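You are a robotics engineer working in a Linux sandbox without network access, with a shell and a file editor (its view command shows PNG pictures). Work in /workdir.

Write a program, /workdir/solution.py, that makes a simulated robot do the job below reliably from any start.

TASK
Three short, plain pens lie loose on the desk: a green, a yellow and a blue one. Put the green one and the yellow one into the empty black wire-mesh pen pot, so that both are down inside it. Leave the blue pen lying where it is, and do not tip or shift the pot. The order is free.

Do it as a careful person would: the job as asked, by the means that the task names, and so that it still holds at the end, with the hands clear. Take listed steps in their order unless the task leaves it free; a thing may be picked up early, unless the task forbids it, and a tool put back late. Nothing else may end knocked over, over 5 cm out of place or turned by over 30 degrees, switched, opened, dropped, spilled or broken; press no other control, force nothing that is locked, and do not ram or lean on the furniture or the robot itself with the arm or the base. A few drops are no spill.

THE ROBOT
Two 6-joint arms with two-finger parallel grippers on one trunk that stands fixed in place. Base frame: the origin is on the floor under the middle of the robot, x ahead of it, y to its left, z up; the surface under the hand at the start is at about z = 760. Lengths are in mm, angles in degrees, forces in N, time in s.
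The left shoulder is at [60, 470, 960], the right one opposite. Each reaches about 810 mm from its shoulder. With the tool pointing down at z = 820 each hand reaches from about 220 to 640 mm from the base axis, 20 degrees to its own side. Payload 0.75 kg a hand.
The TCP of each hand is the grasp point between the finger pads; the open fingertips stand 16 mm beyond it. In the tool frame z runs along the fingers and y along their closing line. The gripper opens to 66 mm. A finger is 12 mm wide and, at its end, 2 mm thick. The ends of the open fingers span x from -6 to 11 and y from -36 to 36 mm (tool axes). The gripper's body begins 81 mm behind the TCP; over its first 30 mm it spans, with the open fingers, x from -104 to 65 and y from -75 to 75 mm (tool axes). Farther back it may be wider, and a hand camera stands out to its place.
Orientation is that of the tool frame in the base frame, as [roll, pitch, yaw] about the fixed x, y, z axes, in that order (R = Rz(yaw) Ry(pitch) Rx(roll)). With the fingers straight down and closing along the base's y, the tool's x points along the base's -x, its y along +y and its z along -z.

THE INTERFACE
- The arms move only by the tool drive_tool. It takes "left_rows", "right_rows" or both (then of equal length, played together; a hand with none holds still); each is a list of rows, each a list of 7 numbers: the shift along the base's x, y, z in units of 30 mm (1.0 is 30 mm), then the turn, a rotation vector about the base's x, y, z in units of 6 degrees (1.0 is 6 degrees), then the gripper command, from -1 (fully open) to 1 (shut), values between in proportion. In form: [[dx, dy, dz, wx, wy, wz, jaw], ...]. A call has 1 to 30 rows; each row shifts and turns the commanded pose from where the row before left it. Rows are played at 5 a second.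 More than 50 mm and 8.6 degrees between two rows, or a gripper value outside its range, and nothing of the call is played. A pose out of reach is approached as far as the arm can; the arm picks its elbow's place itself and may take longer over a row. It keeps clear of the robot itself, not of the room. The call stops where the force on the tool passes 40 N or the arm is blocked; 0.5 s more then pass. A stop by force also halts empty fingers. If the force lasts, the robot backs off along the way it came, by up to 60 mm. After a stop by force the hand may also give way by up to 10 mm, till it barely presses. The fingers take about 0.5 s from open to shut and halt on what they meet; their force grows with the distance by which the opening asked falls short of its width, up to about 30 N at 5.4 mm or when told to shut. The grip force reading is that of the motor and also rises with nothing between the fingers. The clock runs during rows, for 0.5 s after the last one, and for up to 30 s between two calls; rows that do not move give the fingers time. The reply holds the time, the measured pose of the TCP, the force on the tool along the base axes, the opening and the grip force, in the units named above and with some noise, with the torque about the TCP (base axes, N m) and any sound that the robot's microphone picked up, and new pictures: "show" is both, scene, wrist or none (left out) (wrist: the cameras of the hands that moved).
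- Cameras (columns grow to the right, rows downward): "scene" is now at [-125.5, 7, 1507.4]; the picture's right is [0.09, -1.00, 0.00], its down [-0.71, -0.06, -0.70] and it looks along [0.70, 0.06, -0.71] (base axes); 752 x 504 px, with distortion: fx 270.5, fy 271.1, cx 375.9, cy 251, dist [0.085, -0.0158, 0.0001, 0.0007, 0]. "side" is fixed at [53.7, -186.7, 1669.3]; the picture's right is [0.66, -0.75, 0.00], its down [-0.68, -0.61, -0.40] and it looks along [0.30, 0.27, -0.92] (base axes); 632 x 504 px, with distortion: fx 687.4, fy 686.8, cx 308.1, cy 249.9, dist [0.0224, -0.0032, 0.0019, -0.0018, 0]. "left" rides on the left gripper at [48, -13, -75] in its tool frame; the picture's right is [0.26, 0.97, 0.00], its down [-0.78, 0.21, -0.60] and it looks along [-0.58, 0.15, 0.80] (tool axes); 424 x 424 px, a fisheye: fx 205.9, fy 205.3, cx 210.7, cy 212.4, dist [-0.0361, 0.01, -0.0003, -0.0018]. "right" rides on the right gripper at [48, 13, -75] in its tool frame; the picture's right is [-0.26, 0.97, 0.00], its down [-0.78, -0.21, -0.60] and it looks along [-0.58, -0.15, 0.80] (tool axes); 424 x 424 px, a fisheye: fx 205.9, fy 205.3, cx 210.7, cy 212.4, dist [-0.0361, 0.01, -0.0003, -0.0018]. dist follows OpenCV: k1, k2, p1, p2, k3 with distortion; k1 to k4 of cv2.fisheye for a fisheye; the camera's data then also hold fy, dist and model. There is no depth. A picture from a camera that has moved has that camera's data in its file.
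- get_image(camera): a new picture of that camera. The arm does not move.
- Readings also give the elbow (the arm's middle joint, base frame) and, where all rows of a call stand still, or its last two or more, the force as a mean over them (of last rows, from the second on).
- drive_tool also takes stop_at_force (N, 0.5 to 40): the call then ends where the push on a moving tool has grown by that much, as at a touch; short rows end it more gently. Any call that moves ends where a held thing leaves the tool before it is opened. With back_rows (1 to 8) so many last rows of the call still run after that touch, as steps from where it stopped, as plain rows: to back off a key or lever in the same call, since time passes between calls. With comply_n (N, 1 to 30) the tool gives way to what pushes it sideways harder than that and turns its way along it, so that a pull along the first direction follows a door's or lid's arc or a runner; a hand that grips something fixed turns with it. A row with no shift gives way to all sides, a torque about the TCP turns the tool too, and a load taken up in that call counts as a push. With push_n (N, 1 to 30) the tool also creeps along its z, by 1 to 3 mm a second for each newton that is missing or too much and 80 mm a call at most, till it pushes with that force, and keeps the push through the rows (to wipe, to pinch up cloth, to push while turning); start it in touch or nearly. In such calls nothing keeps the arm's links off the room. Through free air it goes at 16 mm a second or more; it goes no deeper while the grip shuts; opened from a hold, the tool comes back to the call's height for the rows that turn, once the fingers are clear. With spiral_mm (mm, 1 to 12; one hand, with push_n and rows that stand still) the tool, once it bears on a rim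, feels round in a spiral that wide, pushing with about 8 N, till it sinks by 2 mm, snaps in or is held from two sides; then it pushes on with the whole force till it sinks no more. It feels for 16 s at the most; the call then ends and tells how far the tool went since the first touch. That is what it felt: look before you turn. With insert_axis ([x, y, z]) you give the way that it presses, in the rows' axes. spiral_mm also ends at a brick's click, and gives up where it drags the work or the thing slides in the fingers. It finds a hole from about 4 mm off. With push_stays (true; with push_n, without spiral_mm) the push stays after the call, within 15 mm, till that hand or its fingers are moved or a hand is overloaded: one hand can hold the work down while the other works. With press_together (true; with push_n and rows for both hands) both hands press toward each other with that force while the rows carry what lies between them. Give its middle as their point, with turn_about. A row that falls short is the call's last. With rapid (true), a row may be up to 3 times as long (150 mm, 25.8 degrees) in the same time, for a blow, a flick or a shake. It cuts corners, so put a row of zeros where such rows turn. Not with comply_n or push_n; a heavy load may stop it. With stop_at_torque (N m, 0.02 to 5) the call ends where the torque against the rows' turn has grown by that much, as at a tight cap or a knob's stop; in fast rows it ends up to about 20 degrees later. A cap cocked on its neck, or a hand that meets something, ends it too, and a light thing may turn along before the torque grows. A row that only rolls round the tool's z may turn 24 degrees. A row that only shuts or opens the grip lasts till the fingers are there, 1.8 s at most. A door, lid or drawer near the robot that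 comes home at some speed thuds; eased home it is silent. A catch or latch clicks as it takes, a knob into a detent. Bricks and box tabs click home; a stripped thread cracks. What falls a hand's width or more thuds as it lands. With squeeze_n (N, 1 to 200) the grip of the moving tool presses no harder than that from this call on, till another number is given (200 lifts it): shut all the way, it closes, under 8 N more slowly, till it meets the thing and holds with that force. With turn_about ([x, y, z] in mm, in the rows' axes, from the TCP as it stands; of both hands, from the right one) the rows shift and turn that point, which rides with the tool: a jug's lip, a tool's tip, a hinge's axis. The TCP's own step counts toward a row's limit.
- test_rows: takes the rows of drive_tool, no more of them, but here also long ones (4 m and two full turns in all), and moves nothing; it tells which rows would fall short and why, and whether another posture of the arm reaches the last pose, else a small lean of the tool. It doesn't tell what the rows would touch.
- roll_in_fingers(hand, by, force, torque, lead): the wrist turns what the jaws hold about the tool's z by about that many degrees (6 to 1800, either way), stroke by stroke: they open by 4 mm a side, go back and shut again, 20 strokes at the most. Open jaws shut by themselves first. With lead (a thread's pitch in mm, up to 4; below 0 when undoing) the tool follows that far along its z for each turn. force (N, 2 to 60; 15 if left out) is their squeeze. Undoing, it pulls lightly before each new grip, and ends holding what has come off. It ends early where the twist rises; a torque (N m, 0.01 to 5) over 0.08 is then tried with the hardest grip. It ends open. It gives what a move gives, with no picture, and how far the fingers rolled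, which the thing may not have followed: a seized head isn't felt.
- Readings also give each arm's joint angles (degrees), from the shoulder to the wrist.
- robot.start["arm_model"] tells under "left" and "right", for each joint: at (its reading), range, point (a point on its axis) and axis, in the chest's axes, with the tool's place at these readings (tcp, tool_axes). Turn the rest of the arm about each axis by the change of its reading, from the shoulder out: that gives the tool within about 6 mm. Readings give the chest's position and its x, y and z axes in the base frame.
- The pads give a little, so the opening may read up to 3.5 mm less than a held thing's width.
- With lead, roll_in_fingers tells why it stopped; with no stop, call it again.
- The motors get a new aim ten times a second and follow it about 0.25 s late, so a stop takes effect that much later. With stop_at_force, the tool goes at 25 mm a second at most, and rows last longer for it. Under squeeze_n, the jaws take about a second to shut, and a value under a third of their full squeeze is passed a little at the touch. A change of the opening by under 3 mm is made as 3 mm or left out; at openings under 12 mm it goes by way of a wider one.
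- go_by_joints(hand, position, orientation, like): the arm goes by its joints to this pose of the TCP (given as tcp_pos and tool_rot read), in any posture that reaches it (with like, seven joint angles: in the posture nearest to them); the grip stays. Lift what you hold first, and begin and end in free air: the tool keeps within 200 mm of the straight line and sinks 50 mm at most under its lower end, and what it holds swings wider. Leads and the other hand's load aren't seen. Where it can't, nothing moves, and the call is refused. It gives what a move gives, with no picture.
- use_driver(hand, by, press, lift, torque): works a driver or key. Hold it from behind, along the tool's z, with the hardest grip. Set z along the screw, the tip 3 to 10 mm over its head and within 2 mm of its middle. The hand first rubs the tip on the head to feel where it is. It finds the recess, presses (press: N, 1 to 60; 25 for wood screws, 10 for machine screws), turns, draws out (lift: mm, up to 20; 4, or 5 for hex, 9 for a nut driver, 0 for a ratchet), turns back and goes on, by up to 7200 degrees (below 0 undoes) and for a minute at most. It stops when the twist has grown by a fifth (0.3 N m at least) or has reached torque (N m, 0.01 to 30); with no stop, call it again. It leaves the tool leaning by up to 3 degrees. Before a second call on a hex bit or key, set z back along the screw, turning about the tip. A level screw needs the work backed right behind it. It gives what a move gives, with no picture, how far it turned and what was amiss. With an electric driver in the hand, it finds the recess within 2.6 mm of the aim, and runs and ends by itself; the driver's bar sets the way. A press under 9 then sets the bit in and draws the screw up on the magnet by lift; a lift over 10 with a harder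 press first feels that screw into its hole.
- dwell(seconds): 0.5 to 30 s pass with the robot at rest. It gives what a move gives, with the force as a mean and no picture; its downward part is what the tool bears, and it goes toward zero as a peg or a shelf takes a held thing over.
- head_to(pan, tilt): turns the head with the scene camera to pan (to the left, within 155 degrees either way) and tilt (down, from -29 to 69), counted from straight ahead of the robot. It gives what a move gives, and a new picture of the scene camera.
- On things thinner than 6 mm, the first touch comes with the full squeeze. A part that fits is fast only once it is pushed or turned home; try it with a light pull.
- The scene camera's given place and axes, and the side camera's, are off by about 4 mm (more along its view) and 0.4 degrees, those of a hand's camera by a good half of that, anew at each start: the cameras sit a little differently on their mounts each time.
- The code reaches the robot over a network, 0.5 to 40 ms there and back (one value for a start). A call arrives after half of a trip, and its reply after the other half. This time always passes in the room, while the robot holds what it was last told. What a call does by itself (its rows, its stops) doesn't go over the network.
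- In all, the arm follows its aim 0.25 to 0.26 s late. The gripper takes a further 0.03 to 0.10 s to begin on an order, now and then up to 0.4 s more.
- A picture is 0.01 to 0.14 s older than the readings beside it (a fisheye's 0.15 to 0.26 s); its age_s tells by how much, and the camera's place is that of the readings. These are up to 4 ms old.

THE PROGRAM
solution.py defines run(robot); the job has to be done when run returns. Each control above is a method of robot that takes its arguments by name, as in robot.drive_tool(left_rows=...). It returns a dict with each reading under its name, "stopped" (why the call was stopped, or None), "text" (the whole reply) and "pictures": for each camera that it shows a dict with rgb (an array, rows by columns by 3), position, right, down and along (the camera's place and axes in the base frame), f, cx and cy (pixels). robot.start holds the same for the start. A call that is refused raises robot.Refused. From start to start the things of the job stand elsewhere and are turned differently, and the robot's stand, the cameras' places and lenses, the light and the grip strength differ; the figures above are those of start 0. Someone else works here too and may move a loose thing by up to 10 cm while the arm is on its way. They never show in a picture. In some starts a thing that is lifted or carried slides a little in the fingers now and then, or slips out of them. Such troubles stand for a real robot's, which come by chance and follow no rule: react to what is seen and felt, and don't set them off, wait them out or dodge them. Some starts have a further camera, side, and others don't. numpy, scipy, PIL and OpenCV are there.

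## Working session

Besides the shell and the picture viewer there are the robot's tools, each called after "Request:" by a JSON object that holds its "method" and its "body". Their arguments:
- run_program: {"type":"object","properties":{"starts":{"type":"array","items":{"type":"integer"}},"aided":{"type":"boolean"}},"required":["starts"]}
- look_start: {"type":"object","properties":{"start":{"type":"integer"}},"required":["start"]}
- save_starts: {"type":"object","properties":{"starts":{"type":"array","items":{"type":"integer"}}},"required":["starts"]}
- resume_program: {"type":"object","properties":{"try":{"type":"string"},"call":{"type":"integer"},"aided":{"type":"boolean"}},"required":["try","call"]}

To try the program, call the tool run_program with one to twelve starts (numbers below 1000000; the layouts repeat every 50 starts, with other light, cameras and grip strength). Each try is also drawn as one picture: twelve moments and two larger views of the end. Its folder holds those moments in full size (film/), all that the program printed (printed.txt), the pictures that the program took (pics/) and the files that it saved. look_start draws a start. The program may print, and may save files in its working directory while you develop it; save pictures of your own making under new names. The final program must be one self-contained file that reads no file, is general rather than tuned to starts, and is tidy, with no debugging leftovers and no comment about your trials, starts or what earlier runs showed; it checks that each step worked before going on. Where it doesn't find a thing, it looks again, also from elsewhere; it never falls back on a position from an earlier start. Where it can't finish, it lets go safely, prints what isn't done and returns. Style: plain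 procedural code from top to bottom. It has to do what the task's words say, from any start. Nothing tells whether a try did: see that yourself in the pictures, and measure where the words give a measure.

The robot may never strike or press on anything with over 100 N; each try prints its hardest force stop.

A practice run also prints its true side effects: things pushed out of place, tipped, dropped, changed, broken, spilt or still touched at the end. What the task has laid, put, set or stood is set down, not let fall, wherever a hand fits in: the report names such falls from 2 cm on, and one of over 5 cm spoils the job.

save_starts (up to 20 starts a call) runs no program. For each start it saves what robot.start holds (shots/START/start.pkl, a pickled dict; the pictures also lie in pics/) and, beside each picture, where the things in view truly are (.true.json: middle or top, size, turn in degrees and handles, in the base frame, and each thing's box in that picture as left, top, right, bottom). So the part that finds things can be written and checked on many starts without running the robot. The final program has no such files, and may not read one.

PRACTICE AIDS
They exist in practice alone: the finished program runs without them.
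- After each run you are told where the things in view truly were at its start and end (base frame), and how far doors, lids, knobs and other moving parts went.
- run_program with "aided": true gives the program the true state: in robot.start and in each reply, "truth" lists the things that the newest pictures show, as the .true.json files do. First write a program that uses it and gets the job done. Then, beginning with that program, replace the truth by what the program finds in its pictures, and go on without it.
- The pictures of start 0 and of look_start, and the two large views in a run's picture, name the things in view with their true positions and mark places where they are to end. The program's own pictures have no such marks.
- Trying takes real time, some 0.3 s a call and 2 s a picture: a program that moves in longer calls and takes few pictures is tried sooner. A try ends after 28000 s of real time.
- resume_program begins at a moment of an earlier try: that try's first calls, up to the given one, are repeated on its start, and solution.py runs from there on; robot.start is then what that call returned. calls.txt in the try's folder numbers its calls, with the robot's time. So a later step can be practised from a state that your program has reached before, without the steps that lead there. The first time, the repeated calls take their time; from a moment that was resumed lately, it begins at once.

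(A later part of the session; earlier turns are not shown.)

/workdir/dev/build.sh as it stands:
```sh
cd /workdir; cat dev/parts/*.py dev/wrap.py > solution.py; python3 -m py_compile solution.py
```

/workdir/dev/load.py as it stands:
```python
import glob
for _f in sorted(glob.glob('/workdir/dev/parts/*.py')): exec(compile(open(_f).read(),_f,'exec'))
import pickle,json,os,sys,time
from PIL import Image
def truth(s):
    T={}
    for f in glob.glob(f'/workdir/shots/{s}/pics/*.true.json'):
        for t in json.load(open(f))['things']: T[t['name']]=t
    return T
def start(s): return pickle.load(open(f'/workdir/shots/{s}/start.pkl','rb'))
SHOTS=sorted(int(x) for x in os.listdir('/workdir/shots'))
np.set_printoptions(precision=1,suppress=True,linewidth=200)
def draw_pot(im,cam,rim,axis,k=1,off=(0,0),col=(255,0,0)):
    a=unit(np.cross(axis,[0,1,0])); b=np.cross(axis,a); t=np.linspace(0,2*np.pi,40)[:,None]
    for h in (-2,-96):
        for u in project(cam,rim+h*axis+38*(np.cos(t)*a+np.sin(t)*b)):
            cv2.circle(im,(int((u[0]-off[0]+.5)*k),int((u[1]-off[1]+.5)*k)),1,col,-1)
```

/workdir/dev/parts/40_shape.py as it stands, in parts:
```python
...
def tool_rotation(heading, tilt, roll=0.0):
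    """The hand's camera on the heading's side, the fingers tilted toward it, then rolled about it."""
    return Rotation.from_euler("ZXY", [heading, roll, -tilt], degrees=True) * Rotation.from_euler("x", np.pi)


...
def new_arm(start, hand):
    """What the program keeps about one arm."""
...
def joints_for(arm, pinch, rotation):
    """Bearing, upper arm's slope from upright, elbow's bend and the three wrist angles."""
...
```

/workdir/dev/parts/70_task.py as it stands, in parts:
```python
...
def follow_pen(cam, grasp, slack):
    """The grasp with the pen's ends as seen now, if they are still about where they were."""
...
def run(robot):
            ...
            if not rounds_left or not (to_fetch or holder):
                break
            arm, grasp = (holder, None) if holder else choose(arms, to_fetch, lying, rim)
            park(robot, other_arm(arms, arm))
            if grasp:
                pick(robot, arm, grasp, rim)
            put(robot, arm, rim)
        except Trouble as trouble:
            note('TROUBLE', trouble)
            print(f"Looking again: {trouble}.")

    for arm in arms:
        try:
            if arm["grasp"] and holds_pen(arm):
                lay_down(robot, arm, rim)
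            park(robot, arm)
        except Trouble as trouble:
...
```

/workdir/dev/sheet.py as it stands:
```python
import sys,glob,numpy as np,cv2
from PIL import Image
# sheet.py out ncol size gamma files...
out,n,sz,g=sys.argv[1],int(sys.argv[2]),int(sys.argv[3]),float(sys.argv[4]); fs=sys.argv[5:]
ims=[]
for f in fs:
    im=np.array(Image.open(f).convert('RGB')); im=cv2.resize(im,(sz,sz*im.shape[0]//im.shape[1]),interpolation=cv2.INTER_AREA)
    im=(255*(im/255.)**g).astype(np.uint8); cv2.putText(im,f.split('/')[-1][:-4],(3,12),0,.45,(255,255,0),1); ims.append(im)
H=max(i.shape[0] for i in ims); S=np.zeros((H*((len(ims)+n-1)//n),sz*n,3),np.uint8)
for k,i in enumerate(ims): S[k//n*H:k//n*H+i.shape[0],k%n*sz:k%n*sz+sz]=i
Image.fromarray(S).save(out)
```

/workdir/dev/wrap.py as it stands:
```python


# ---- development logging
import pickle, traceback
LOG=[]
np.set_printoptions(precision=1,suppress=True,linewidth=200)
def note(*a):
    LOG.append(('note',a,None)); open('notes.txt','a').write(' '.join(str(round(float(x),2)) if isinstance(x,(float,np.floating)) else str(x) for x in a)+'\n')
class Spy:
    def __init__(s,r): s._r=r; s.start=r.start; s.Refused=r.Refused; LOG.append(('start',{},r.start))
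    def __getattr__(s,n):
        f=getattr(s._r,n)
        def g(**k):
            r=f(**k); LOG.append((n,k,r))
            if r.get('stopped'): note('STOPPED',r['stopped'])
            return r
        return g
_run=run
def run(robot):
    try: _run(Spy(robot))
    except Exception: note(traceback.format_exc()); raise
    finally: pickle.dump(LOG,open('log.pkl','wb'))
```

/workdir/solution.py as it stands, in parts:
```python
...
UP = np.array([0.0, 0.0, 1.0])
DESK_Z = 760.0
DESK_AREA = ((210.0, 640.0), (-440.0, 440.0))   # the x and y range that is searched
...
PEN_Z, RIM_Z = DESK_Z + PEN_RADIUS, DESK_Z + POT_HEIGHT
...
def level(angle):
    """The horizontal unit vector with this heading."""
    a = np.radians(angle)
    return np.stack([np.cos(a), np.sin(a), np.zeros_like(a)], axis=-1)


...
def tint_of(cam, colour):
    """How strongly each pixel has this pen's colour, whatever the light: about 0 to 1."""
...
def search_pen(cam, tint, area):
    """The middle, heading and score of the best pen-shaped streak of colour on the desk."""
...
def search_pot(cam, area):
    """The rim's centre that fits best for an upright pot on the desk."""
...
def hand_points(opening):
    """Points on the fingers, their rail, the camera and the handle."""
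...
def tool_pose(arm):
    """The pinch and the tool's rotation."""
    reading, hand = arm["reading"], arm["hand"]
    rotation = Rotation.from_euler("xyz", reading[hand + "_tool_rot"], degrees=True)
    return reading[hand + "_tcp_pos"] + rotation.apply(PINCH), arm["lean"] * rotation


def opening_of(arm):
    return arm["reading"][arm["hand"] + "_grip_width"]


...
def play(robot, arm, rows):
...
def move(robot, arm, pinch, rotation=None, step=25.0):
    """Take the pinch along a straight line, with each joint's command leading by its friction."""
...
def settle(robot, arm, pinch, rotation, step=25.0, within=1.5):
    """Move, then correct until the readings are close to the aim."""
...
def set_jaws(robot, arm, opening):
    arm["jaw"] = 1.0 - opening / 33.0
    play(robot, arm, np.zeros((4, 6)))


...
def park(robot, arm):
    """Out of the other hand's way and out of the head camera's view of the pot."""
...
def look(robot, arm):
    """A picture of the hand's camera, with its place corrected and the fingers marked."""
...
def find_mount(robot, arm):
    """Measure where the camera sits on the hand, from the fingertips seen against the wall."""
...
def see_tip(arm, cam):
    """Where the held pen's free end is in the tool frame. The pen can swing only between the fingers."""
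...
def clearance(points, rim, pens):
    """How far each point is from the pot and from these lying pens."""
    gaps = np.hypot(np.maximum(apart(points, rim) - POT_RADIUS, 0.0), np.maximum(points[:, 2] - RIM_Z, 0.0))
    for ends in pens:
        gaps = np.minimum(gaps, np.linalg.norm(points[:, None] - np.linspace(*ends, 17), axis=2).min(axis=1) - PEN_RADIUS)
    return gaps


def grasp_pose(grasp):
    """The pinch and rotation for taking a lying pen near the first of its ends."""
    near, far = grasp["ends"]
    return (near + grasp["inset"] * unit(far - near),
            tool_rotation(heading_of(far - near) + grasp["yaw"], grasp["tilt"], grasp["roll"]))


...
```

```bash
cd /workdir && sed -i "s/note('TROUBLE', trouble)/note('TROUBLE', str(trouble))/" dev/parts/70_task.py && sed -i 's/^def note(\*a):/def fmt(x):\n    if isinstance(x,(float,np.floating)): return str(round(float(x),2))\n    if isinstance(x,(tuple,list)): return "("+" ".join(fmt(y) for y in x)+")"\n    if isinstance(x,dict): return " ".join(k+"="+fmt(v) for k,v in x.items())\n    return str(x)\ndef note(*a):/; s/str(round(float(x),2)) if isinstance(x,(float,np.floating)) else str(x) for x in a/fmt(x) for x in a/' dev/wrap.py && sh dev/build.sh; sed 's/np.float64//g; s/array//g' runs/017_start0/notes.txt | cut -c1-150
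```

```text
mount left [-4.2  2.6  1. ] 0.95
mount right [1.2 0.4 1.3] 0.88
survey [360.  40. 858.] [ 392.  -122.   763.5] [398.  122.  763.5]
   pot [350.6  31.3 862.1] [-3.5  6.3] 0.85
   inside green [0, 0, 0, 0, 0]
   inside yellow [72, 19, 3, 0, 0]
   pen yellow 0.41 (([346.4, 145.6, 763.5]), (74.5), (-19.7))
   pen green 0.16 (([385.7, -97.9, 763.5]), (40.0), (-156.3))
   pen blue 0.22 (([418.1, 224.6, 763.5]), (35.0), (161.4))
   pot [357.8  39.9 861.5] [-6.  -3.2] 0.92
   inside green [0, 0, 0, 0, 0]
   inside yellow [0, 0, 0, 0, 0]
   pen green 0.28 (([ 422.2, -113.6,  763.5]), (59.0), (-159.5))
   pen blue 0.11 None
option green left {'inset': 13.0, 'tilt': 38.0, 'yaw': -30.0, 'roll': -15.0, 'cost': 36.7, 'gap': 9.0} 20.0 12.97
option green right {'inset': 9.0, 'tilt': 38.0, 'yaw': -30.0, 'roll': 0.0, 'cost': 9.0, 'gap': 95.4} 20.0 8.76
option yellow left {'inset': 9.0, 'tilt': 38.0, 'yaw': 0.0, 'roll': 8.0, 'cost': 1.8, 'gap': 20.1} 20.0 8.76
   pot [345.7  25.2 859.8] [-2.   5.9] 0.88
   pen yellow 0.4 (([410.8, 115.6, 763.5]), (71.0), (160.2))
pick 140.0 [352.7 139.1 902.5]
   pen yellow 0.44 (([346.1, 137.4, 763.5]), (72.0), (-19.7))
   pot? [347.4  28.6 843.9] 0.78
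pick 70.0 [354.2 133.6 834.4]
   pen yellow 0.51 (([347.9, 135.8, 763.5]), (71.0), (-19.4))
   pot? [348.7  28.4 846. ] 0.86
pick 20.0 [355.9 134.9 781.4]
   pen yellow 0.42 (([415.2, 111.9, 763.5]), (68.0), (160.8))
   pot? [346.9  45.8 857.1] 0.39
   touch [360.4 132.3 774.3] [-6.9, 8.8, 6.4]
   touch [360.5 132.  771.9] [-6.0, 8.4, 7.0]
   touch [360.3 131.4 769. ] [-4.1, 5.6, 6.5]
   touch [360.2 131.8 765.6] [-4.3, 8.1, 7.1]
   touch [360.2 131.5 762.7] [-1.3, 6.0, 6.5]
   touch [360.2 130.9 761. ] [-3.1, 6.1, 7.3]
   touch [360.6 130.  760.9] [-4.7, 5.8, 10.5]
   eased [360.7 130.2 761.1] [-2.3, 3.3, 2.7]
shut [360.1 130.4 760.6] 5.3 [-0.6, -0.5, 1.6]
   tip 0.65 46.0
   pot [346.   44.1 860.3] [-1.8  0.1] 0.77
release {'heading': (123.53847388675533), 'tilt': (20.0), 'cost': (8.20789152017332)}
put 95.0 [344.2  41.8 862.3] 0.79
   tip 0.65 47.0
   offset [  9.9 -15.  -25. ] 8.76
put 55.0 [345.6  40.6 864.2] 0.73
   tip 0.65 46.0
   offset [  9.9 -15.  -25. ] 8.21
put 22.0 [347.4  38.8 865. ] 0.66
down [-0.7 -1.9 -0.3] [349.7  41.3 856.9] 0.4
survey [355.  35. 858.] [ 392.  -122.   763.5] [ 638.  -344.   763.5]
   pot [351.3  27.7 860.5] [-3.3  4.3] 0.82
   inside green [0, 0, 0, 0, 0]
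   inside yellow [873, 776, 729, 682, 644]
   pen green 0.21 (([ 351.5, -125. ,  763.5]), (49.5), (23.1))
   pen blue 0.19 (([416.7, 216.1, 763.5]), (33.0), (163.2))
   pot [359.   43.2 861. ] [-5.9 -1.4] 0.91
   inside green [0, 0, 0, 0, 0]
   inside yellow [1016, 916, 844, 767, 694]
   pen green 0.33 (([ 420.6, -105.9,  763.5]), (70.0), (-159.5))
   pen blue 0.11 None
option green left {'inset': 13.0, 'tilt': 38.0, 'yaw': -30.0, 'roll': -15.0, 'cost': 25.9, 'gap': 14.0} 20.0 12.97
option green right {'inset': 13.0, 'tilt': 38.0, 'yaw': -10.0, 'roll': 0.0, 'cost': 9.0, 'gap': 59.2} 20.0 12.97
   pot [348.6  43.3 876.2] [-0.4 -2.6] 0.82
   pen green 0.34 (([ 368.1, -121.6,  763.5]), (77.0), (22.3))
pick 140.0 [ 378.6 -118.2  902. ]
   pen green 0.33 (([ 359.9, -122.5,  763.5]), (76.5), (23.4))
   pot? [344.   53.8 852.8] 0.68
pick 70.0 [ 372.6 -119.1  835.2]
   pen green 0.34 (([ 351.5, -119.5,  763.5]), (75.5), (24.0))
   pot? [326.9 -13.5 857.9] 0.46
pick 20.0 [ 362.  -113.4  782.5]
   pen green 0.38 (([ 349.1, -117.2,  763.5]), (74.0), (23.8))
   pot? [216.1 -43.6 859.3] 0.24
   touch [ 361.4 -111.7  774.5] [-3.8, -9.1, 7.5]
   touch [ 360.9 -111.   771.6] [-3.2, -7.2, 5.9]
   touch [ 360.9 -111.2  768.2] [-2.8, -7.4, 6.6]
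   touch [ 360.7 -111.1  765.9] [-2.6, -8.2, 5.1]
   touch [ 361.1 -110.9  763.3] [-3.6, -7.7, 9.0]
   touch [ 361.5 -110.   763.2] [-6.6, -9.8, 14.1]
   eased [ 361.5 -110.1  763.1] [-3.3, -5.8, 6.5]
shut [ 361.8 -110.   763.2] 5.3 [-2.3, -2.5, 6.6]
   tip 0.42 48.0
   pot [357.6  33.2 861.5] [-5.1 -1.1] 0.82
release {'heading': (-119.81955374724885), 'tilt': (20.0), 'cost': (13.71360020853362)}
put 95.0 [347.   34.5 861.9] 0.85
   tip 0.38 48.0
   offset [  8.5  14.7 -24.5] 13.71
put 55.0 [347.3  37.6 861.2] 0.89
   tip 0.39 48.0
   offset [  8.5  14.7 -24.5] 13.71
put 22.0 [347.7  40.2 860.7] 0.81
down [-1.2 -0.1 -0.5] [347.4  36.8 853.6] 0.42
survey [355.  40. 858.] [368.   44.  763.5] [ 638.  -344.   763.5]
   pot [350.8  32.7 861.2] [-3.4  6.6] 0.86
   inside green [720, 662, 611, 555, 499]
   inside yellow [737, 627, 569, 531, 491]
   pen blue 0.22 (([418.1, 227.2, 763.5]), (37.0), (161.1))
```

```bash
cd /workdir && sed 's/np.float64//g; s/array//g' runs/017_start5/notes.txt | grep -v "inside\|blue" | cut -c1-150
```

```text
mount left [ 5.5  2.  -6.1] 0.93
mount right [-1.9  1.  -0.6] 0.84
survey [415.  90. 858.] [468.  -82.  763.5] [466.  162.  763.5]
   pot [390.   94.9 862.7] [-1.3  7.6] 0.89
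   pen yellow 0.45 (([390. , 197.9, 763.5]), (76.0), (-14.7))
   pen green 0.28 (([476.8, -28.8, 763.5]), (71.0), (-152.8))
option green left {'inset': 13.0, 'tilt': 38.0, 'yaw': -10.0, 'roll': -8.0, 'cost': 10.8, 'gap': 50.3} 20.0 12.97
option green right {'inset': 13.0, 'tilt': 38.0, 'yaw': 0.0, 'roll': 0.0, 'cost': 8.0, 'gap': 73.0} 35.0 17.83
option yellow left {'inset': 13.0, 'tilt': 38.0, 'yaw': 20.0, 'roll': 8.0, 'cost': 13.8, 'gap': 23.1} 20.0 12.97
   pot [385.2  78.5 856.5] [0.8 0.2] 0.87
   pen green 0.32 (([410.1, -97.9, 763.5]), (74.0), (23.5))
pick 140.0 [413.9 -73.5 897.3]
   pen green 0.34 (([412. , -95.2, 763.5]), (73.0), (23.8))
   pot? [389.1  88.2 843.5] 0.49
pick 70.0 [420.9 -83.  855.2]
   pen green 0.12 None
TROUBLE the green pen isn't seen where it was
survey [415.  90. 858.] [468.  -82.  763.5] [460.  164.  763.5]
   pot [390.1  95.1 862.9] [-1.2  7.8] 0.9
   pen yellow 0.45 (([390.1, 199.3, 763.5]), (74.0), (-15.1))
   pen green 0.28 (([413.2, -60.2, 763.5]), (70.0), (27.0))
option green left {'inset': 9.0, 'tilt': 38.0, 'yaw': -10.0, 'roll': -8.0, 'cost': 2.8, 'gap': 52.3} 20.0 8.76
option green right {'inset': 9.0, 'tilt': 38.0, 'yaw': 0.0, 'roll': 0.0, 'cost': 0.0, 'gap': 75.0} 35.0 13.64
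option yellow left {'inset': 13.0, 'tilt': 38.0, 'yaw': 20.0, 'roll': 8.0, 'cost': 13.8, 'gap': 24.5} 20.0 12.97
   pot [384.5  75.3 856.1] [ 0.1 -1.1] 0.82
   pen green 0.33 (([ 407.3, -102. ,  763.5]), (72.0), (23.2))
TROUBLE the green pen isn't seen where it was
survey [420.  90. 858.] [468.  -82.  763.5] [466.  162.  763.5]
   pot [389.9  95.  862.5] [-1.6  7.9] 0.88
   pen yellow 0.4 (([388.9, 199.2, 763.5]), (77.0), (-15.0))
   pen green 0.28 (([412.8, -60.4, 763.5]), (71.5), (27.5))
option green left {'inset': 9.0, 'tilt': 38.0, 'yaw': -10.0, 'roll': -8.0, 'cost': 2.8, 'gap': 53.0} 20.0 8.76
option green right {'inset': 9.0, 'tilt': 38.0, 'yaw': 0.0, 'roll': 0.0, 'cost': 0.0, 'gap': 75.7} 35.0 13.64
option yellow left {'inset': 13.0, 'tilt': 38.0, 'yaw': 20.0, 'roll': 8.0, 'cost': 13.8, 'gap': 23.5} 20.0 12.97
   pot [385.3  79.3 855.8] [0.6 0.6] 0.9
   pen green 0.31 (([409.7, -96.7, 763.5]), (73.0), (23.5))
pick 140.0 [411.1 -77.8 906.5]
   pen green 0.17 (([407.5, -94.8, 763.5]), (31.0), (19.5))
TROUBLE the green pen isn't seen where it was
survey [420.  90. 858.] [466.  -82.  763.5] [466.  162.  763.5]
   pot [390.5  93.4 863.4] [-1.4  7.1] 0.9
   pen yellow 0.43 (([390.3, 195.8, 763.5]), (76.0), (-15.0))
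   pen green 0.28 (([414.9, -65.6, 763.5]), (71.0), (27.6))
option green left {'inset': 9.0, 'tilt': 38.0, 'yaw': -20.0, 'roll': -8.0, 'cost': 5.8, 'gap': 43.8} 20.0 8.76
option green right {'inset': 9.0, 'tilt': 38.0, 'yaw': 0.0, 'roll': 0.0, 'cost': 0.0, 'gap': 77.6} 35.0 13.64
option yellow left {'inset': 13.0, 'tilt': 38.0, 'yaw': 20.0, 'roll': 8.0, 'cost': 13.8, 'gap': 23.4} 20.0 12.97
   pot [392.4 103.7 875.9] [ 0.5 -6.2] 0.82
   pen green 0.31 (([411.1, -84.5, 763.5]), (76.0), (19.8))
pick 140.0 [418.  -80.8 902.2]
   pen green 0.33 (([405.7, -82.8, 763.5]), (76.0), (20.6))
   pot? [388.8 103.3 849. ] 0.96
pick 70.0 [414.4 -79.7 835.9]
   pen green 0.34 (([399.7, -79.1, 763.5]), (74.0), (20.3))
   pot? [375.9  41.7 855.2] 0.62
TROUBLE the pot isn't where it was
survey [420.  90. 858.] [468.  -82.  763.5] [464.  162.  763.5]
   pot [390.1  94.8 864.2] [-1.3  7.5] 0.87
   pen yellow 0.44 (([461.6, 178.1, 763.5]), (74.0), (164.9))
   pen green 0.28 (([477.5, -30.2, 763.5]), (71.0), (-152.3))
option green left {'inset': 13.0, 'tilt': 38.0, 'yaw': -20.0, 'roll': -8.0, 'cost': 13.8, 'gap': 41.1} 20.0 12.97
option green right {'inset': 13.0, 'tilt': 38.0, 'yaw': 0.0, 'roll': 0.0, 'cost': 8.0, 'gap': 74.6} 35.0 17.83
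option yellow left {'inset': 9.0, 'tilt': 38.0, 'yaw': 20.0, 'roll': 8.0, 'cost': 5.8, 'gap': 22.5} 20.0 8.76
   pot [407.2  97.6 864.5] [5.1 5.7] 0.85
   pen yellow 0.42 (([422.9, 194. , 763.5]), (76.0), (-15.7))
pick 140.0 [468.3 183.6 914.2]
   pen yellow 0.42 (([424. , 192.1, 763.5]), (77.0), (-15.9))
   pot? [416.  104.6 853.3] 0.86
STOPPED stopped in row 6 (left hand): the force on the tool passed its limit at 40 N (the readings are from after the stop); the commanded pose is now
TROUBLE the left arm stopped: stopped in row 6 (left hand): the force on the tool passed its limit at 40 N (the readings are from after the stop); the
survey [415.  90. 858.] [468.  -82.  763.5] [466.  162.  763.5]
   pot [390.1  94.2 862.4] [-1.3  7.4] 0.92
   pen yellow 0.43 (([461.6, 178.1, 763.5]), (74.5), (164.6))
   pen green 0.27 (([476.8, -30.4, 763.5]), (70.5), (-152.5))
option green left {'inset': 13.0, 'tilt': 38.0, 'yaw': -20.0, 'roll': -8.0, 'cost': 13.8, 'gap': 40.1} 20.0 12.97
option green right {'inset': 13.0, 'tilt': 38.0, 'yaw': 0.0, 'roll': 0.0, 'cost': 8.0, 'gap': 73.5} 35.0 17.83
option yellow left {'inset': 9.0, 'tilt': 38.0, 'yaw': 20.0, 'roll': 8.0, 'cost': 5.8, 'gap': 23.4} 20.0 8.76
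   pot [408.8  98.1 864.8] [4.6 5.8] 0.84
   pen yellow 0.4 (([424. , 193.9, 763.5]), (76.0), (-15.5))
pick 140.0 [464.5 184.7 933.3]
   pen yellow 0.4 (([422.5, 193.8, 763.5]), (77.0), (-15.7))
   pot? [415.  105.7 853.2] 0.87
pick 70.0 [468.6 183.7 837.6]
   pen yellow 0.4 (([416.5, 185.5, 763.5]), (76.0), (-15.1))
   pot? [414.  103.6 854.2] 0.74
STOPPED stopped in row 2 (left hand): the force on the tool passed its limit at 40 N (the readings are from after the stop); the commanded pose is now
TROUBLE the left arm stopped: stopped in row 2 (left hand): the force on the tool passed its limit at 40 N (the readings are from after the stop); the
survey [420.  90. 858.] [468.  -82.  763.5] [466.  162.  763.5]
   pot [390.4  94.4 862.8] [-1.2  7.6] 0.92
   pen yellow 0.44 (([390.8, 197.9, 763.5]), (75.5), (-15.0))
   pen green 0.28 (([414. , -62.6, 763.5]), (72.0), (27.1))
option green left {'inset': 9.0, 'tilt': 38.0, 'yaw': -10.0, 'roll': -8.0, 'cost': 2.8, 'gap': 53.4} 20.0 8.76
option green right {'inset': 9.0, 'tilt': 38.0, 'yaw': 0.0, 'roll': 0.0, 'cost': 0.0, 'gap': 76.1} 35.0 13.64
option yellow left {'inset': 13.0, 'tilt': 38.0, 'yaw': 20.0, 'roll': 8.0, 'cost': 13.8, 'gap': 23.8} 20.0 12.97
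   pot [384.4  77.1 856.1] [ 0.4 -0.8] 0.85
   pen green 0.33 (([474.2, -72.3, 763.5]), (72.0), (-156.5))
pick 140.0 [406.8 -75.1 898.5]
   pen green 0.34 (([409.2, -96.9, 763.5]), (71.0), (23.7))
   pot? [388.4  80.2 845.3] 0.65
pick 70.0 [414.4 -82.5 849.8]
   pen green 0.23 (([475.7, -62.5, 763.5]), (72.0), (-154.8))
   pot? [388.6  80.7 847.7] 0.63
pick 20.0 [414.6 -81.4 816. ]
   pen green 0.27 (([410.7, -85.8, 763.5]), (68.0), (25.4))
   pot? [387.9  68.  839.8] 0.33
TROUBLE the left hand stays 15 mm from its place
survey [415.  90. 858.] [468.  -82.  763.5] [462.  164.  763.5]
   pot [390.9  93.  862.5] [-1.2  6.7] 0.89
   pen yellow 0.43 (([390.4, 194.9, 763.5]), (75.5), (-14.9))
   pen green 0.28 (([415.1, -66.8, 763.5]), (71.0), (27.6))
option green left {'inset': 9.0, 'tilt': 38.0, 'yaw': -20.0, 'roll': -8.0, 'cost': 5.8, 'gap': 43.9} 20.0 8.76
option green right {'inset': 9.0, 'tilt': 38.0, 'yaw': 0.0, 'roll': 0.0, 'cost': 0.0, 'gap': 77.7} 35.0 13.64
option yellow left {'inset': 13.0, 'tilt': 38.0, 'yaw': 20.0, 'roll': 8.0, 'cost': 13.8, 'gap': 23.9} 20.0 12.97
   pot [391.1 131.3 861.1] [-1.6 -1.6] 0.74
   pen green 0.32 (([403.1, -69.6, 763.5]), (75.0), (20.3))
pick 140.0 [410.7 -68.8 900.8]
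   pen green 0.31 (([401.1, -70.7, 763.5]), (74.0), (20.6))
   pot? [385.  125.8 856.5] 0.94
pick 70.0 [409.3 -67.6 836.8]
   pen green 0.33 (([397.4, -73.3, 763.5]), (74.0), (20.7))
   pot? [366.6  63.6 861.5] 0.56
pick 20.0 [404.2 -69.6 781.5]
   pen green 0.35 (([397.3, -75.8, 763.5]), (72.0), (20.3))
   pot? [387.6  92.8 866.5] 0.59
   touch [406.1 -73.3 773.3] [-1.8, -2.8, 6.3]
   touch [406.4 -72.8 771.1] [-5.8, -7.7, 5.6]
   touch [406.2 -73.6 767.3] [-7.0, -9.0, 6.3]
   touch [406.4 -73.9 763.9] [-7.5, -8.6, 7.7]
   touch [406.7 -73.5 761.9] [-6.9, -7.1, 8.0]
   touch [407.1 -73.  761.8] [-6.9, -11.2, 10.4]
   eased [407.1 -73.  761.8] [-2.7, -6.0, 4.7]
shut [407.  -72.8 761.7] 5.6 [-2.3, -4.4, 3.6]
STOPPED stopped in row 5 (right hand): the held thing left the tool; the commanded pose is now the measured one
TROUBLE the right arm stopped: stopped in row 5 (right hand): the held thing left the tool; the commanded pose is now the measured one
survey [420.  90. 858.] [444.  -90.  763.5] [466.  162.  763.5]
   pot [390.3  95.1 864.3] [-1.1  7.6] 0.85
   pen yellow 0.41 (([390.5, 198. , 763.5]), (77.0), (-14.8))
   pen green 0.28 (([400.6, -80.6, 763.5]), (70.5), (44.0))
option green left {'inset': 9.0, 'tilt': 38.0, 'yaw': -30.0, 'roll': -15.0, 'cost': 15.2, 'gap': 61.2} 20.0 8.76
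option green right {'inset': 9.0, 'tilt': 38.0, 'yaw': -10.0, 'roll': 0.0, 'cost': 1.0, 'gap': 105.0} 35.0 13.64
option yellow left {'inset': 13.0, 'tilt': 38.0, 'yaw': 20.0, 'roll': 8.0, 'cost': 13.8, 'gap': 23.1} 20.0 12.97
   pot [397.5 124.4 866.5] [-0.1 -4.6] 0.85
   pen green 0.33 (([392.4, -97. , 763.5]), (75.5), (37.2))
pick 140.0 [397.9 -91.5 902.3]
   pen green 0.33 (([387.9, -94.8, 763.5]), (75.0), (37.9))
   pot? [387.7  93.8 859.6] 0.96
pick 70.0 [396.5 -89.4 835.9]
   pen green 0.34 (([380.1, -95.1, 763.5]), (73.0), (37.9))
   pot? [381.2  95.5 850.1] 0.8
pick 20.0 [385.9 -89.2 783.9]
   pen green 0.34 (([378.1, -97.6, 763.5]), (69.0), (37.8))
   pot? [383.4  93.6 849.8] 0.64
   touch [384.7 -91.3 774.4] [0.0, 0.0, 5.5]
   touch [383.8 -92.6 769.8] [-4.6, -5.9, 6.5]
   touch [384.9 -92.8 766.7] [-4.6, -8.3, 7.7]
   touch [384.9 -93.1 763.8] [-3.9, -6.3, 7.0]
   touch [385.  -93.2 760.9] [-5.4, -7.0, 7.7]
   touch [385.4 -92.8 759.7] [-5.8, -9.3, 9.4]
   touch [386.1 -91.9 759.5] [-8.1, -9.6, 12.7]
   eased [386.2 -91.9 759.5] [-2.1, -2.3, 2.5]
shut [386.5 -92.2 759.5] 5.4 [-3.6, -4.3, 3.3]
STOPPED stopped in row 6 (right hand): the held thing left the tool; the commanded pose is now the measured one
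TROUBLE the right arm stopped: stopped in row 6 (right hand): the held thing left the tool; the commanded pose is now the measured one
survey [415.  90. 858.] [446.  -96.  763.5] [466.  162.  763.5]
   pot [390.2  95.  862.8] [-1.2  7.6] 0.89
   pen yellow 0.44 (([390.7, 197.8, 763.5]), (75.5), (-14.7))
   pen green 0.27 (([396.1, -82.4, 763.5]), (71.0), (34.8))
```

View /workdir/runs/017_start5/film.png

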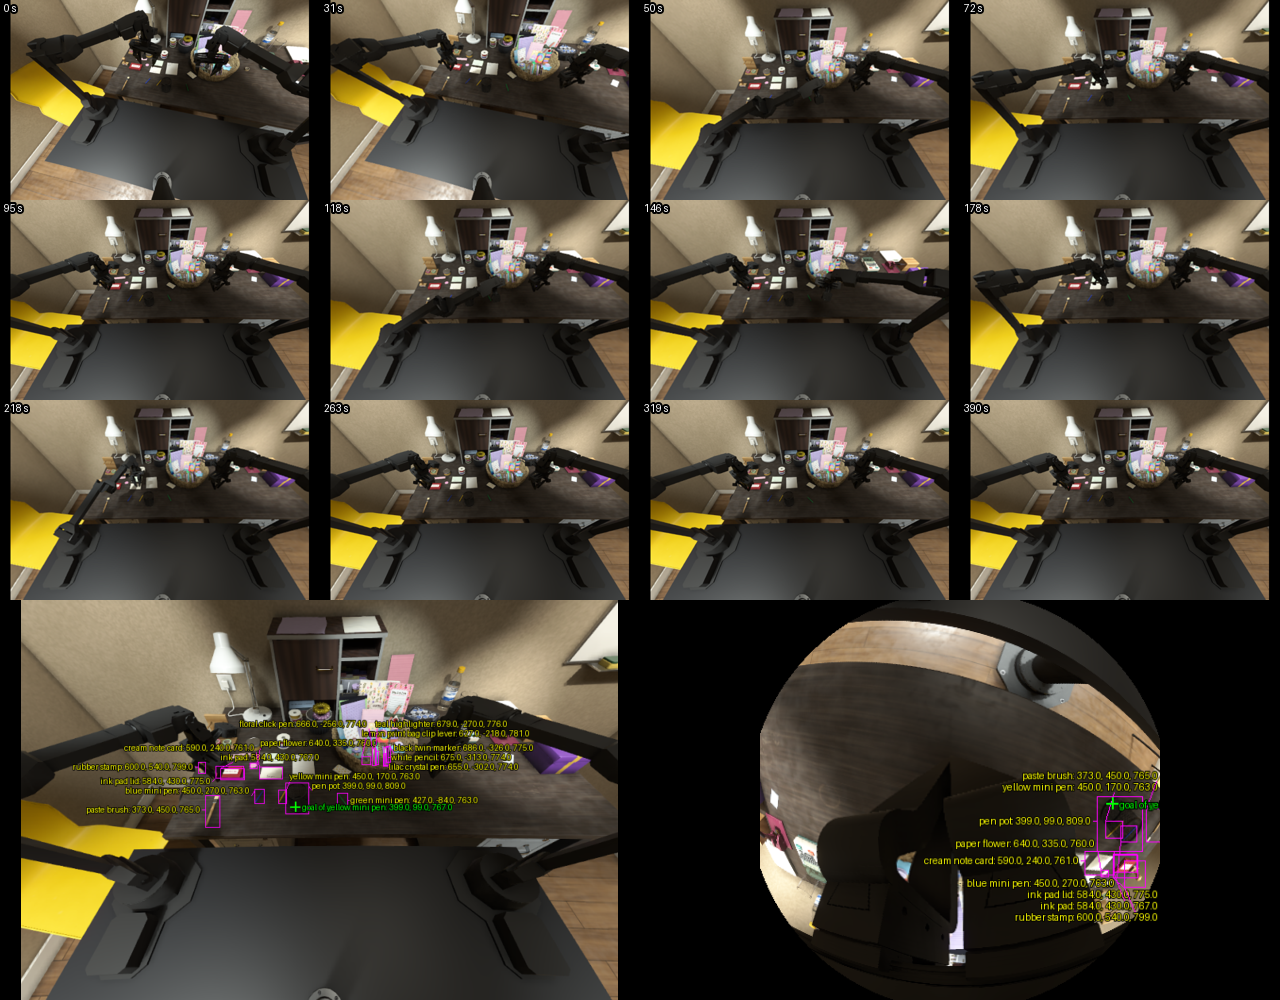

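```bash
cd /workdir && ls runs/017_start5/pics/*.png | sed 's/.*\///' | tr '\n' ' '; sed -n 1,6p runs/017_start5/calls.txt; grep -n "" runs/017_start5/calls.txt | sed -n 76,108p | cut -c1-200
```

```text
000_left.png 000_right.png 000_scene.png 000_side.png 004_left.png 006_left.png 011_right.png 013_right.png 019_scene.png 022_left.png 028_left.png 030_left.png 032_left.png 039_scene.png 042_left.png 048_left.png 052_scene.png 055_left.png 061_left.png 063_left.png 070_scene.png 072_left.png 079_right.png 081_right.png 083_right.png 090_scene.png 092_left.png 096_left.png 098_left.png 104_scene.png 106_left.png 110_left.png 112_left.png 114_left.png 120_scene.png 122_left.png 127_left.png 129_left.png 131_left.png 133_left.png 143_scene.png 145_left.png 151_right.png 153_right.png 155_right.png 157_right.png 175_scene.png 177_left.png 183_right.png 185_right.png 187_right.png 189_right.png 206_scene.png 208_left.png 1 5.2 s drive_tool
2 6.5 s drive_tool
3 6.5 s get_image
4 8.0 s drive_tool
5 8.0 s get_image
6 10.0 s drive_tool
76:76 187.1 s drive_tool
77:77 189.0 s drive_tool
78:78 189.9 s drive_tool
79:79 193.6 s drive_tool
80:80 194.6 s head_to
81:81 200.2 s drive_tool
82:82 200.2 s get_image
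83:83 205.5 s drive_tool
84:84 210.5 s drive_tool
85:85 210.5 s get_image
86:86 211.7 s drive_tool
87:87 211.7 s get_image
88:88 214.1 s drive_tool
89:89 214.1 s get_image
90:90 215.9 s drive_tool
91:91 217.6 s drive_tool
92:92 218.8 s drive_tool
93:93 222.5 s drive_tool
94:94 223.5 s head_to
95:95 228.9 s drive_tool
96:96 228.9 s get_image
97:97 234.5 s drive_tool
98:98 240.5 s drive_tool
99:99 241.2 s drive_tool
100:100 241.2 s get_image
101:101 243.3 s drive_tool
102:102 243.3 s get_image
103:103 245.6 s drive_tool
104:104 245.6 s get_image
105:105 247.8 s drive_tool
106:106 247.8 s get_image
107:107 249.0 s drive_tool
108:108 249.7 s drive_tool
```

```bash
cd /workdir && cat > dev/t1.py <<'EOF'
exec(open('/workdir/dev/load.py').read())
st=start(5); L=new_arm(st,'left'); R=new_arm(st,'right')
print(L['shoulder'],L['links'])
for z in (900,833,783,760):
    print(z,joints_for(L,np.array([420,-83,z]),tool_rotation(13.5,38,-8)),joints_for(L,np.array([468,183,z]),tool_rotation(164+20,38,8)))
print(st['arm_model']['left'])
EOF
python3 dev/t1.py; cd runs/017_start5/pics; python3 ../../../dev/sheet.py ../../../v/a.png 5 380 0.7 022_left.png 028_left.png 030_left.png 032_left.png 063_left.png 096_left.png 098_left.png 114_left.png 079_right.png 083_right.png 151_right.png 155_right.png 157_right.png 183_right.png 189_right.png
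```

```text
[ 59.8 469.9 960.2] [305.8 300.1 199.7]
900 [-67.9  80.1   0.   36.4  86.4  97.9] [-25.3  75.2   9.6 -28.5 123.5 -36.5]
833 [-67.9  86.3   0.   36.8  81.4  94.2] [-25.3  75.8  21.  -25.5 112.7 -30.3]
783 [-67.9  88.4   5.3  37.7  75.5  89.6] [-25.3  80.1  22.2 -24.7 107.8 -27.8]
760 [-67.9  93.2   0.   37.7  75.9  89.9] [-25.3  82.7  21.3 -24.4 106.2 -27.1]
{'at': [49.32, 1.17, 0.0, 82.54, -0.02, 96.91, 49.26], 'range': [[-175.0, 175.0], [-104.0, 70.0], [0.0, 0.0], [2.0, 178.0], [-175.0, 175.0], [-105.0, 126.0], [-175.0, 175.0]], 'point': [[60.0, 470.0, -48.0], [60.0, 470.0, 0.0], [60.0, 470.0, 0.0], [102.8, 420.2, 298.7], [232.4, 269.4, 320.6], [297.2, 194.0, 331.6], [296.4, 194.9, 226.9]], 'axis': [[0.0, 0.0, -1.0], [0.7584, 0.6518, 0.0], [0.0, 0.0, 0.0], [0.7584, 0.6518, 0.0], [-0.6479, 0.7538, -0.1096], [0.7584, 0.6518, 0.0003], [0.0068, -0.0084, 0.9999]], 'slides': [False, False, False, False, False, False, False], 'tcp': [295.9, 195.7, 131.9], 'tool_axes': [[-1.0, 0.0002, 0.0061], [0.0003, 1.0, 0.0084], [-0.0061, 0.0084, -0.9999]]}
```

View /workdir/v/a.png

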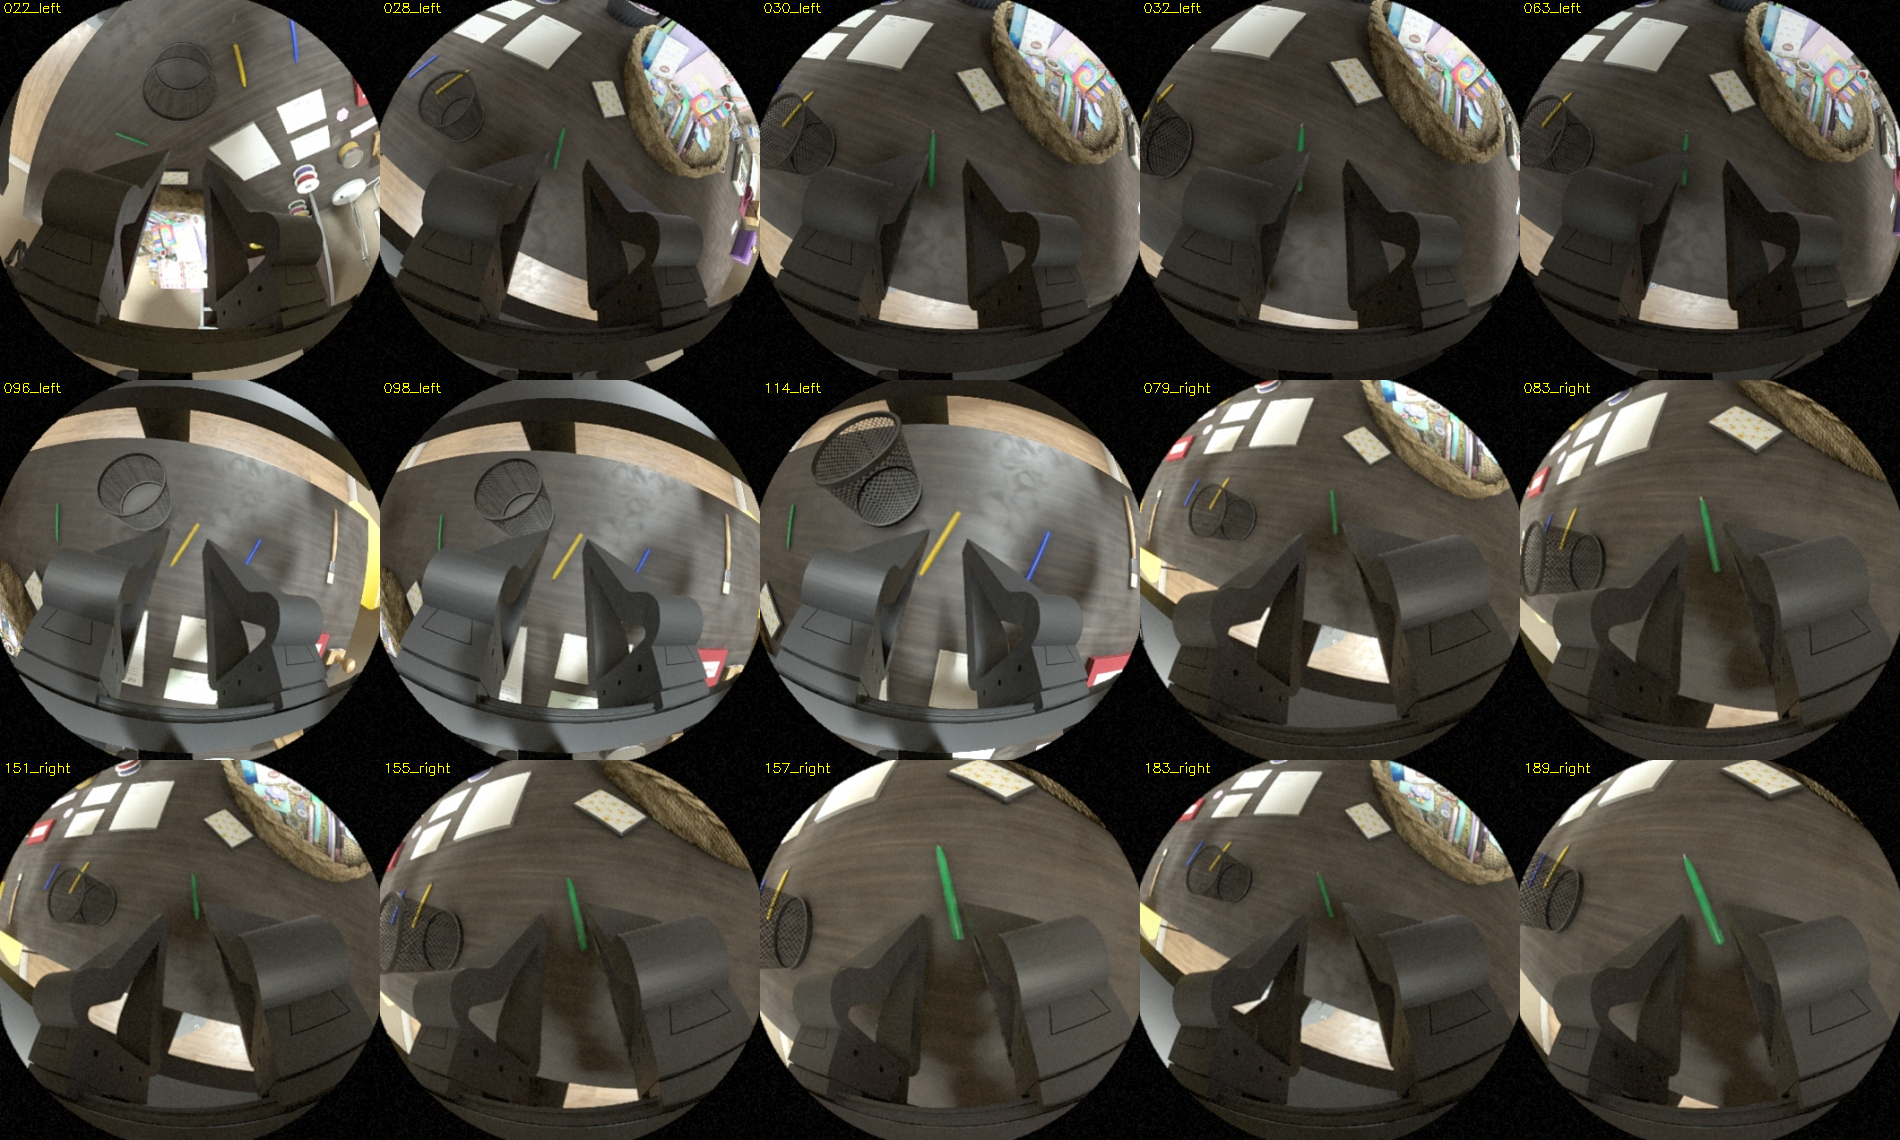

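```bash
cd /workdir && cat > dev/probe/grip.py <<'EOF'

def pen_truth(arm, colour):
    for t in arm['reading'].get('truth') or []:
        if t['name'] == colour + ' mini pen':
            return (np.array(t['centre']), round(t['tilt'], 1))

def touch2(robot, arm, ease):
    short = []
    while tool_pose(arm)[0][2] > DESK_Z - 15.0 and len(short) < 25:
        before = tool_pose(arm)[0]
        move(robot, arm, before - 3.0 * UP)
        short.append(3.0 - before[2] + tool_pose(arm)[0][2])
        if sum(short[-2:]) > (3.0 if before[2] < PEN_Z + 6.0 else 4.5):
            play(robot, arm, [[0.0, 0.0, (sum(short[-2:]) - ease) / 30.0, 0.0, 0.0, 0.0]])
            return

def run(robot):
    arms = [new_arm(robot.start, hand) for hand in ("left", "right")]
    for arm in arms: find_mount(robot, arm)
    for arm in arms: park(robot, arm)
    scene = robot.head_to(pan=0.0, tilt=52.0)["pictures"]["scene"]
    for arm, colour in ((arms[1], 'green'), (arms[0], 'yellow')):
        m, a, _ = search_pen(scene, tint_of(scene, colour), DESK_AREA)
        ends = np.array([m - 36 * level(a), m + 36 * level(a)]); ends = ends[np.argsort(ends[:, 0])]
        rim = search_pot(scene, DESK_AREA)
        for keep, squeeze, inset in VARIANTS:
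          try:
            grasp = {"colour": colour, "ends": ends, "inset": inset, "tilt": 38.0, "yaw": 0.0, "roll": 0.0}
            if colour == 'yellow' and clearance(grasp_pose(grasp)[0] + grasp_pose(grasp)[1].apply(hand_points(22)), rim, []).min() < 15: break
            set_jaws(robot, arm, 22)
            for height in (130.0, 60.0, 20.0):
                pinch, rotation = grasp_pose(grasp)
                move(robot, arm, pinch + height * UP, rotation)
                grasp = follow_pen(look(robot, arm), grasp, 70.0)
            ends = grasp['ends']
            pinch, rotation = grasp_pose(grasp)
            settle(robot, arm, pinch + 13.0 * UP, rotation, within=2.5)
            touch2(robot, arm, keep)
            p0, f0 = tool_pose(arm)[0], arm['reading'][arm['hand'] + '_wrist_force']
            arm['jaw'] = 1.0; arm['grasp'] = grasp
            arm['reading'] = robot.drive_tool(**{arm['hand'] + '_rows': [[0, 0, 0, 0, 0, 0, 1.0]] * 6}, squeeze_n=squeeze)
            note('RES', colour, keep, squeeze, inset, 'at', p0 - pinch, 'F', f0, 'moved', tool_pose(arm)[0] - p0, 'w', opening_of(arm), arm['reading'][arm['hand'] + '_gripper_force'], pen_truth(arm, colour))
            look(robot, arm)
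            for dz in (10, 20, 30):
                move(robot, arm, tool_pose(arm)[0] + dz * UP, step=10.0)
                note('RES     up', dz, opening_of(arm), pen_truth(arm, colour), see_tip(arm, look(robot, arm)))
            move(robot, arm, pinch + 10.0 * UP, rotation)
            touch2(robot, arm, 0)
            set_jaws(robot, arm, 22)
            move(robot, arm, tool_pose(arm)[0] + 30 * UP)
          except Trouble as t:
            note('RES TROUBLE', str(t), opening_of(arm), pen_truth(arm, colour)); look(robot, arm)
            move(robot, arm, tool_pose(arm)[0] + 30 * UP)
        park(robot, arm)
VARIANTS = [(3, 200, 9.0), (0, 200, 9.0), (0, 12, 9.0), (3, 12, 9.0), (3, 200, 13.0)]
EOF
cat dev/parts/[1-6]*.py > solution.py; sed -n '/^def follow_pen/,/^def pick/p' dev/parts/70_task.py | head -n -1 >> solution.py; cat dev/probe/grip.py dev/wrap.py >> solution.py; python3 -m py_compile solution.py
```

```text
(no output)
```

Request:
{"method": "run_program", "body": {"starts": [4,5], "aided": true}}

```text
start 4: the program ran to its end; ended at 291 s after 234 calls; force stops 0; side effects: none; picture: runs/018_start4/film.png
truly, at the start (base frame, mm): green mini pen middle [400.0, -120.0, 763.0], turned -70.0 degrees; pen pot middle [453.0, -34.0, 809.0], turned -92.0 degrees; yellow mini pen middle [400.0, 120.0, 763.0], turned -110.0 degrees; blue mini pen middle [400.0, 220.0, 763.0], turned -110.0 degrees; floral pocket mirror middle [541.0, -145.0, 765.0], turned -130.0 degrees; cream note card middle [540.0, 190.0, 761.0], turned -90.0 degrees; order pad middle [585.0, 40.0, 764.0], turned -86.0 degrees; lemon print bag clip lever middle [577.0, -268.0, 781.0], turned to -0.0 degrees (shut 0.0, open 20.0); paste brush middle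 [323.0, 400.0, 765.0], turned -90.0 degrees; paper flower middle [590.0, 285.0, 760.0], turned -80.0 degrees; green note card middle [640.0, 190.0, 761.0], turned -90.0 degrees; long marker cap middle [571.0, -368.0, 775.0], turned 83.0 degrees; mint sticky note pad middle [654.0, -217.0, 774.0], turned -85.0 degrees; ink pad lid middle [534.0, 380.0, 775.0], turned to -0.0 degrees (shut 0.0, open 178.0); floral click pen middle [616.0, -306.0, 774.0], turned 85.0 degrees; ink pad middle [534.0, 380.0, 767.0], turned -90.0 degrees
truly, at the end (base frame, mm): green mini pen middle [404.0, -115.0, 763.0], turned -69.0 degrees; pen pot middle [453.0, -34.0, 809.0], turned -92.0 degrees; yellow mini pen middle [401.0, 121.0, 763.0], turned -111.0 degrees; paste brush middle [323.0, 400.0, 765.0], turned -90.0 degrees; blue mini pen middle [400.0, 220.0, 763.0], turned -110.0 degrees; ink pad lid middle [534.0, 380.0, 775.0], turned to -0.0 degrees (shut 0.0, open 178.0); ink pad middle [534.0, 380.0, 767.0], turned -90.0 degrees; long marker cap middle [571.0, -368.0, 775.0], turned 83.0 degrees; lemon print bag clip lever middle [577.0, -268.0, 781.0], turned to -0.0 degrees (shut 0.0, open 20.0); grey floral bag clip lever middle [570.0, -232.0, 781.0], turned to -0.0 degrees (shut 0.0, open 20.0); cream note card middle [540.0, 190.0, 761.0], turned -90.0 degrees; rubber stamp middle [550.0, 490.0, 799.0], turned -90.0 degrees; paper flower middle [590.0, 285.0, 760.0], turned -80.0 degrees; lilac crystal pen middle [605.0, -352.0, 774.0], turned 85.0 degrees; floral pocket mirror middle [541.0, -145.0, 765.0], turned -130.0 degrees; teal highlighter middle [629.0, -320.0, 776.0], turned 82.0 degrees
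truly, parts that move: lemon print bag clip lever turns from 0 (shut) to 20 (open) degrees: -0 at the start, -0 to -0 on the way, -0 at the end; ink pad lid turns from 0 (shut) to 178 (open) degrees: -0 at the start, -0 to -0 on the way, -0 at the end; correction tape supply reel turns from 0 (shut) to 360 (open) degrees: -0 at the start, -0 to -0 on the way, -0 at the end; grey floral bag clip lever turns from 0 (shut) to 20 (open) degrees: -0 at the start, -0 to -0 on the way, -0 at the end

start 5: the program ran to its end; ended at 226 s after 188 calls; force stops 0; side effects: none; picture: runs/018_start5/film.png
truly, at the start (base frame, mm): green mini pen middle [450.0, -70.0, 763.0], turned -70.0 degrees; pen pot middle [399.0, 99.0, 809.0], turned 75.0 degrees; yellow mini pen middle [450.0, 170.0, 763.0], turned -110.0 degrees; blue mini pen middle [450.0, 270.0, 763.0], turned -110.0 degrees; floral pocket mirror middle [591.0, -95.0, 765.0], turned -130.0 degrees; lemon print bag clip lever middle [627.0, -218.0, 781.0], turned to -0.0 degrees (shut 0.0, open 20.0); paste brush middle [373.0, 450.0, 765.0], turned -90.0 degrees; yellow flower magnet middle [686.0, -176.0, 783.0], turned -90.0 degrees; cream note card middle [590.0, 240.0, 761.0], turned -90.0 degrees; floral click pen middle [666.0, -256.0, 774.0], turned 85.0 degrees
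truly, at the end (base frame, mm): green mini pen middle [462.0, -60.0, 763.0], turned -70.0 degrees; pen pot middle [399.0, 99.0, 809.0], turned 75.0 degrees; yellow mini pen middle [450.0, 170.0, 763.0], turned -110.0 degrees; paste brush middle [373.0, 450.0, 765.0], turned -90.0 degrees; blue mini pen middle [450.0, 270.0, 763.0], turned -110.0 degrees; ink pad lid middle [584.0, 430.0, 775.0], turned to -0.0 degrees (shut 0.0, open 178.0); ink pad middle [584.0, 430.0, 767.0], turned -90.0 degrees; cream note card middle [590.0, 240.0, 761.0], turned -90.0 degrees; paper flower middle [640.0, 335.0, 760.0], turned -80.0 degrees; lemon print bag clip lever middle [627.0, -218.0, 781.0], turned to -0.0 degrees (shut 0.0, open 20.0); rubber stamp middle [600.0, 540.0, 799.0], turned -90.0 degrees; grey floral bag clip lever middle [620.0, -182.0, 781.0], turned to -0.0 degrees (shut 0.0, open 20.0); lilac crystal pen middle [655.0, -302.0, 774.0], turned 85.0 degrees; white pencil middle [675.0, -313.0, 774.0], turned 83.0 degrees; teal highlighter middle [679.0, -270.0, 776.0], turned 82.0 degrees; floral click pen middle [666.0, -256.0, 774.0], turned 85.0 degrees
truly, parts that move: lemon print bag clip lever turns from 0 (shut) to 20 (open) degrees: -0 at the start, -0 to -0 on the way, -0 at the end; ink pad lid turns from 0 (shut) to 178 (open) degrees: -0 at the start, -0 to -0 on the way, -0 at the end; correction tape supply reel turns from 0 (shut) to 360 (open) degrees: -0 at the start, -0 to -0 on the way, -0 at the end; grey floral bag clip lever turns from 0 (shut) to 20 (open) degrees: -0 at the start, -0 to -0 on the way, -0 at the end; correction tape takeup reel turns from 0 (shut) to 360 (open) degrees: -0 at the start, -0 to -0 on the way, -0 at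 the end
```

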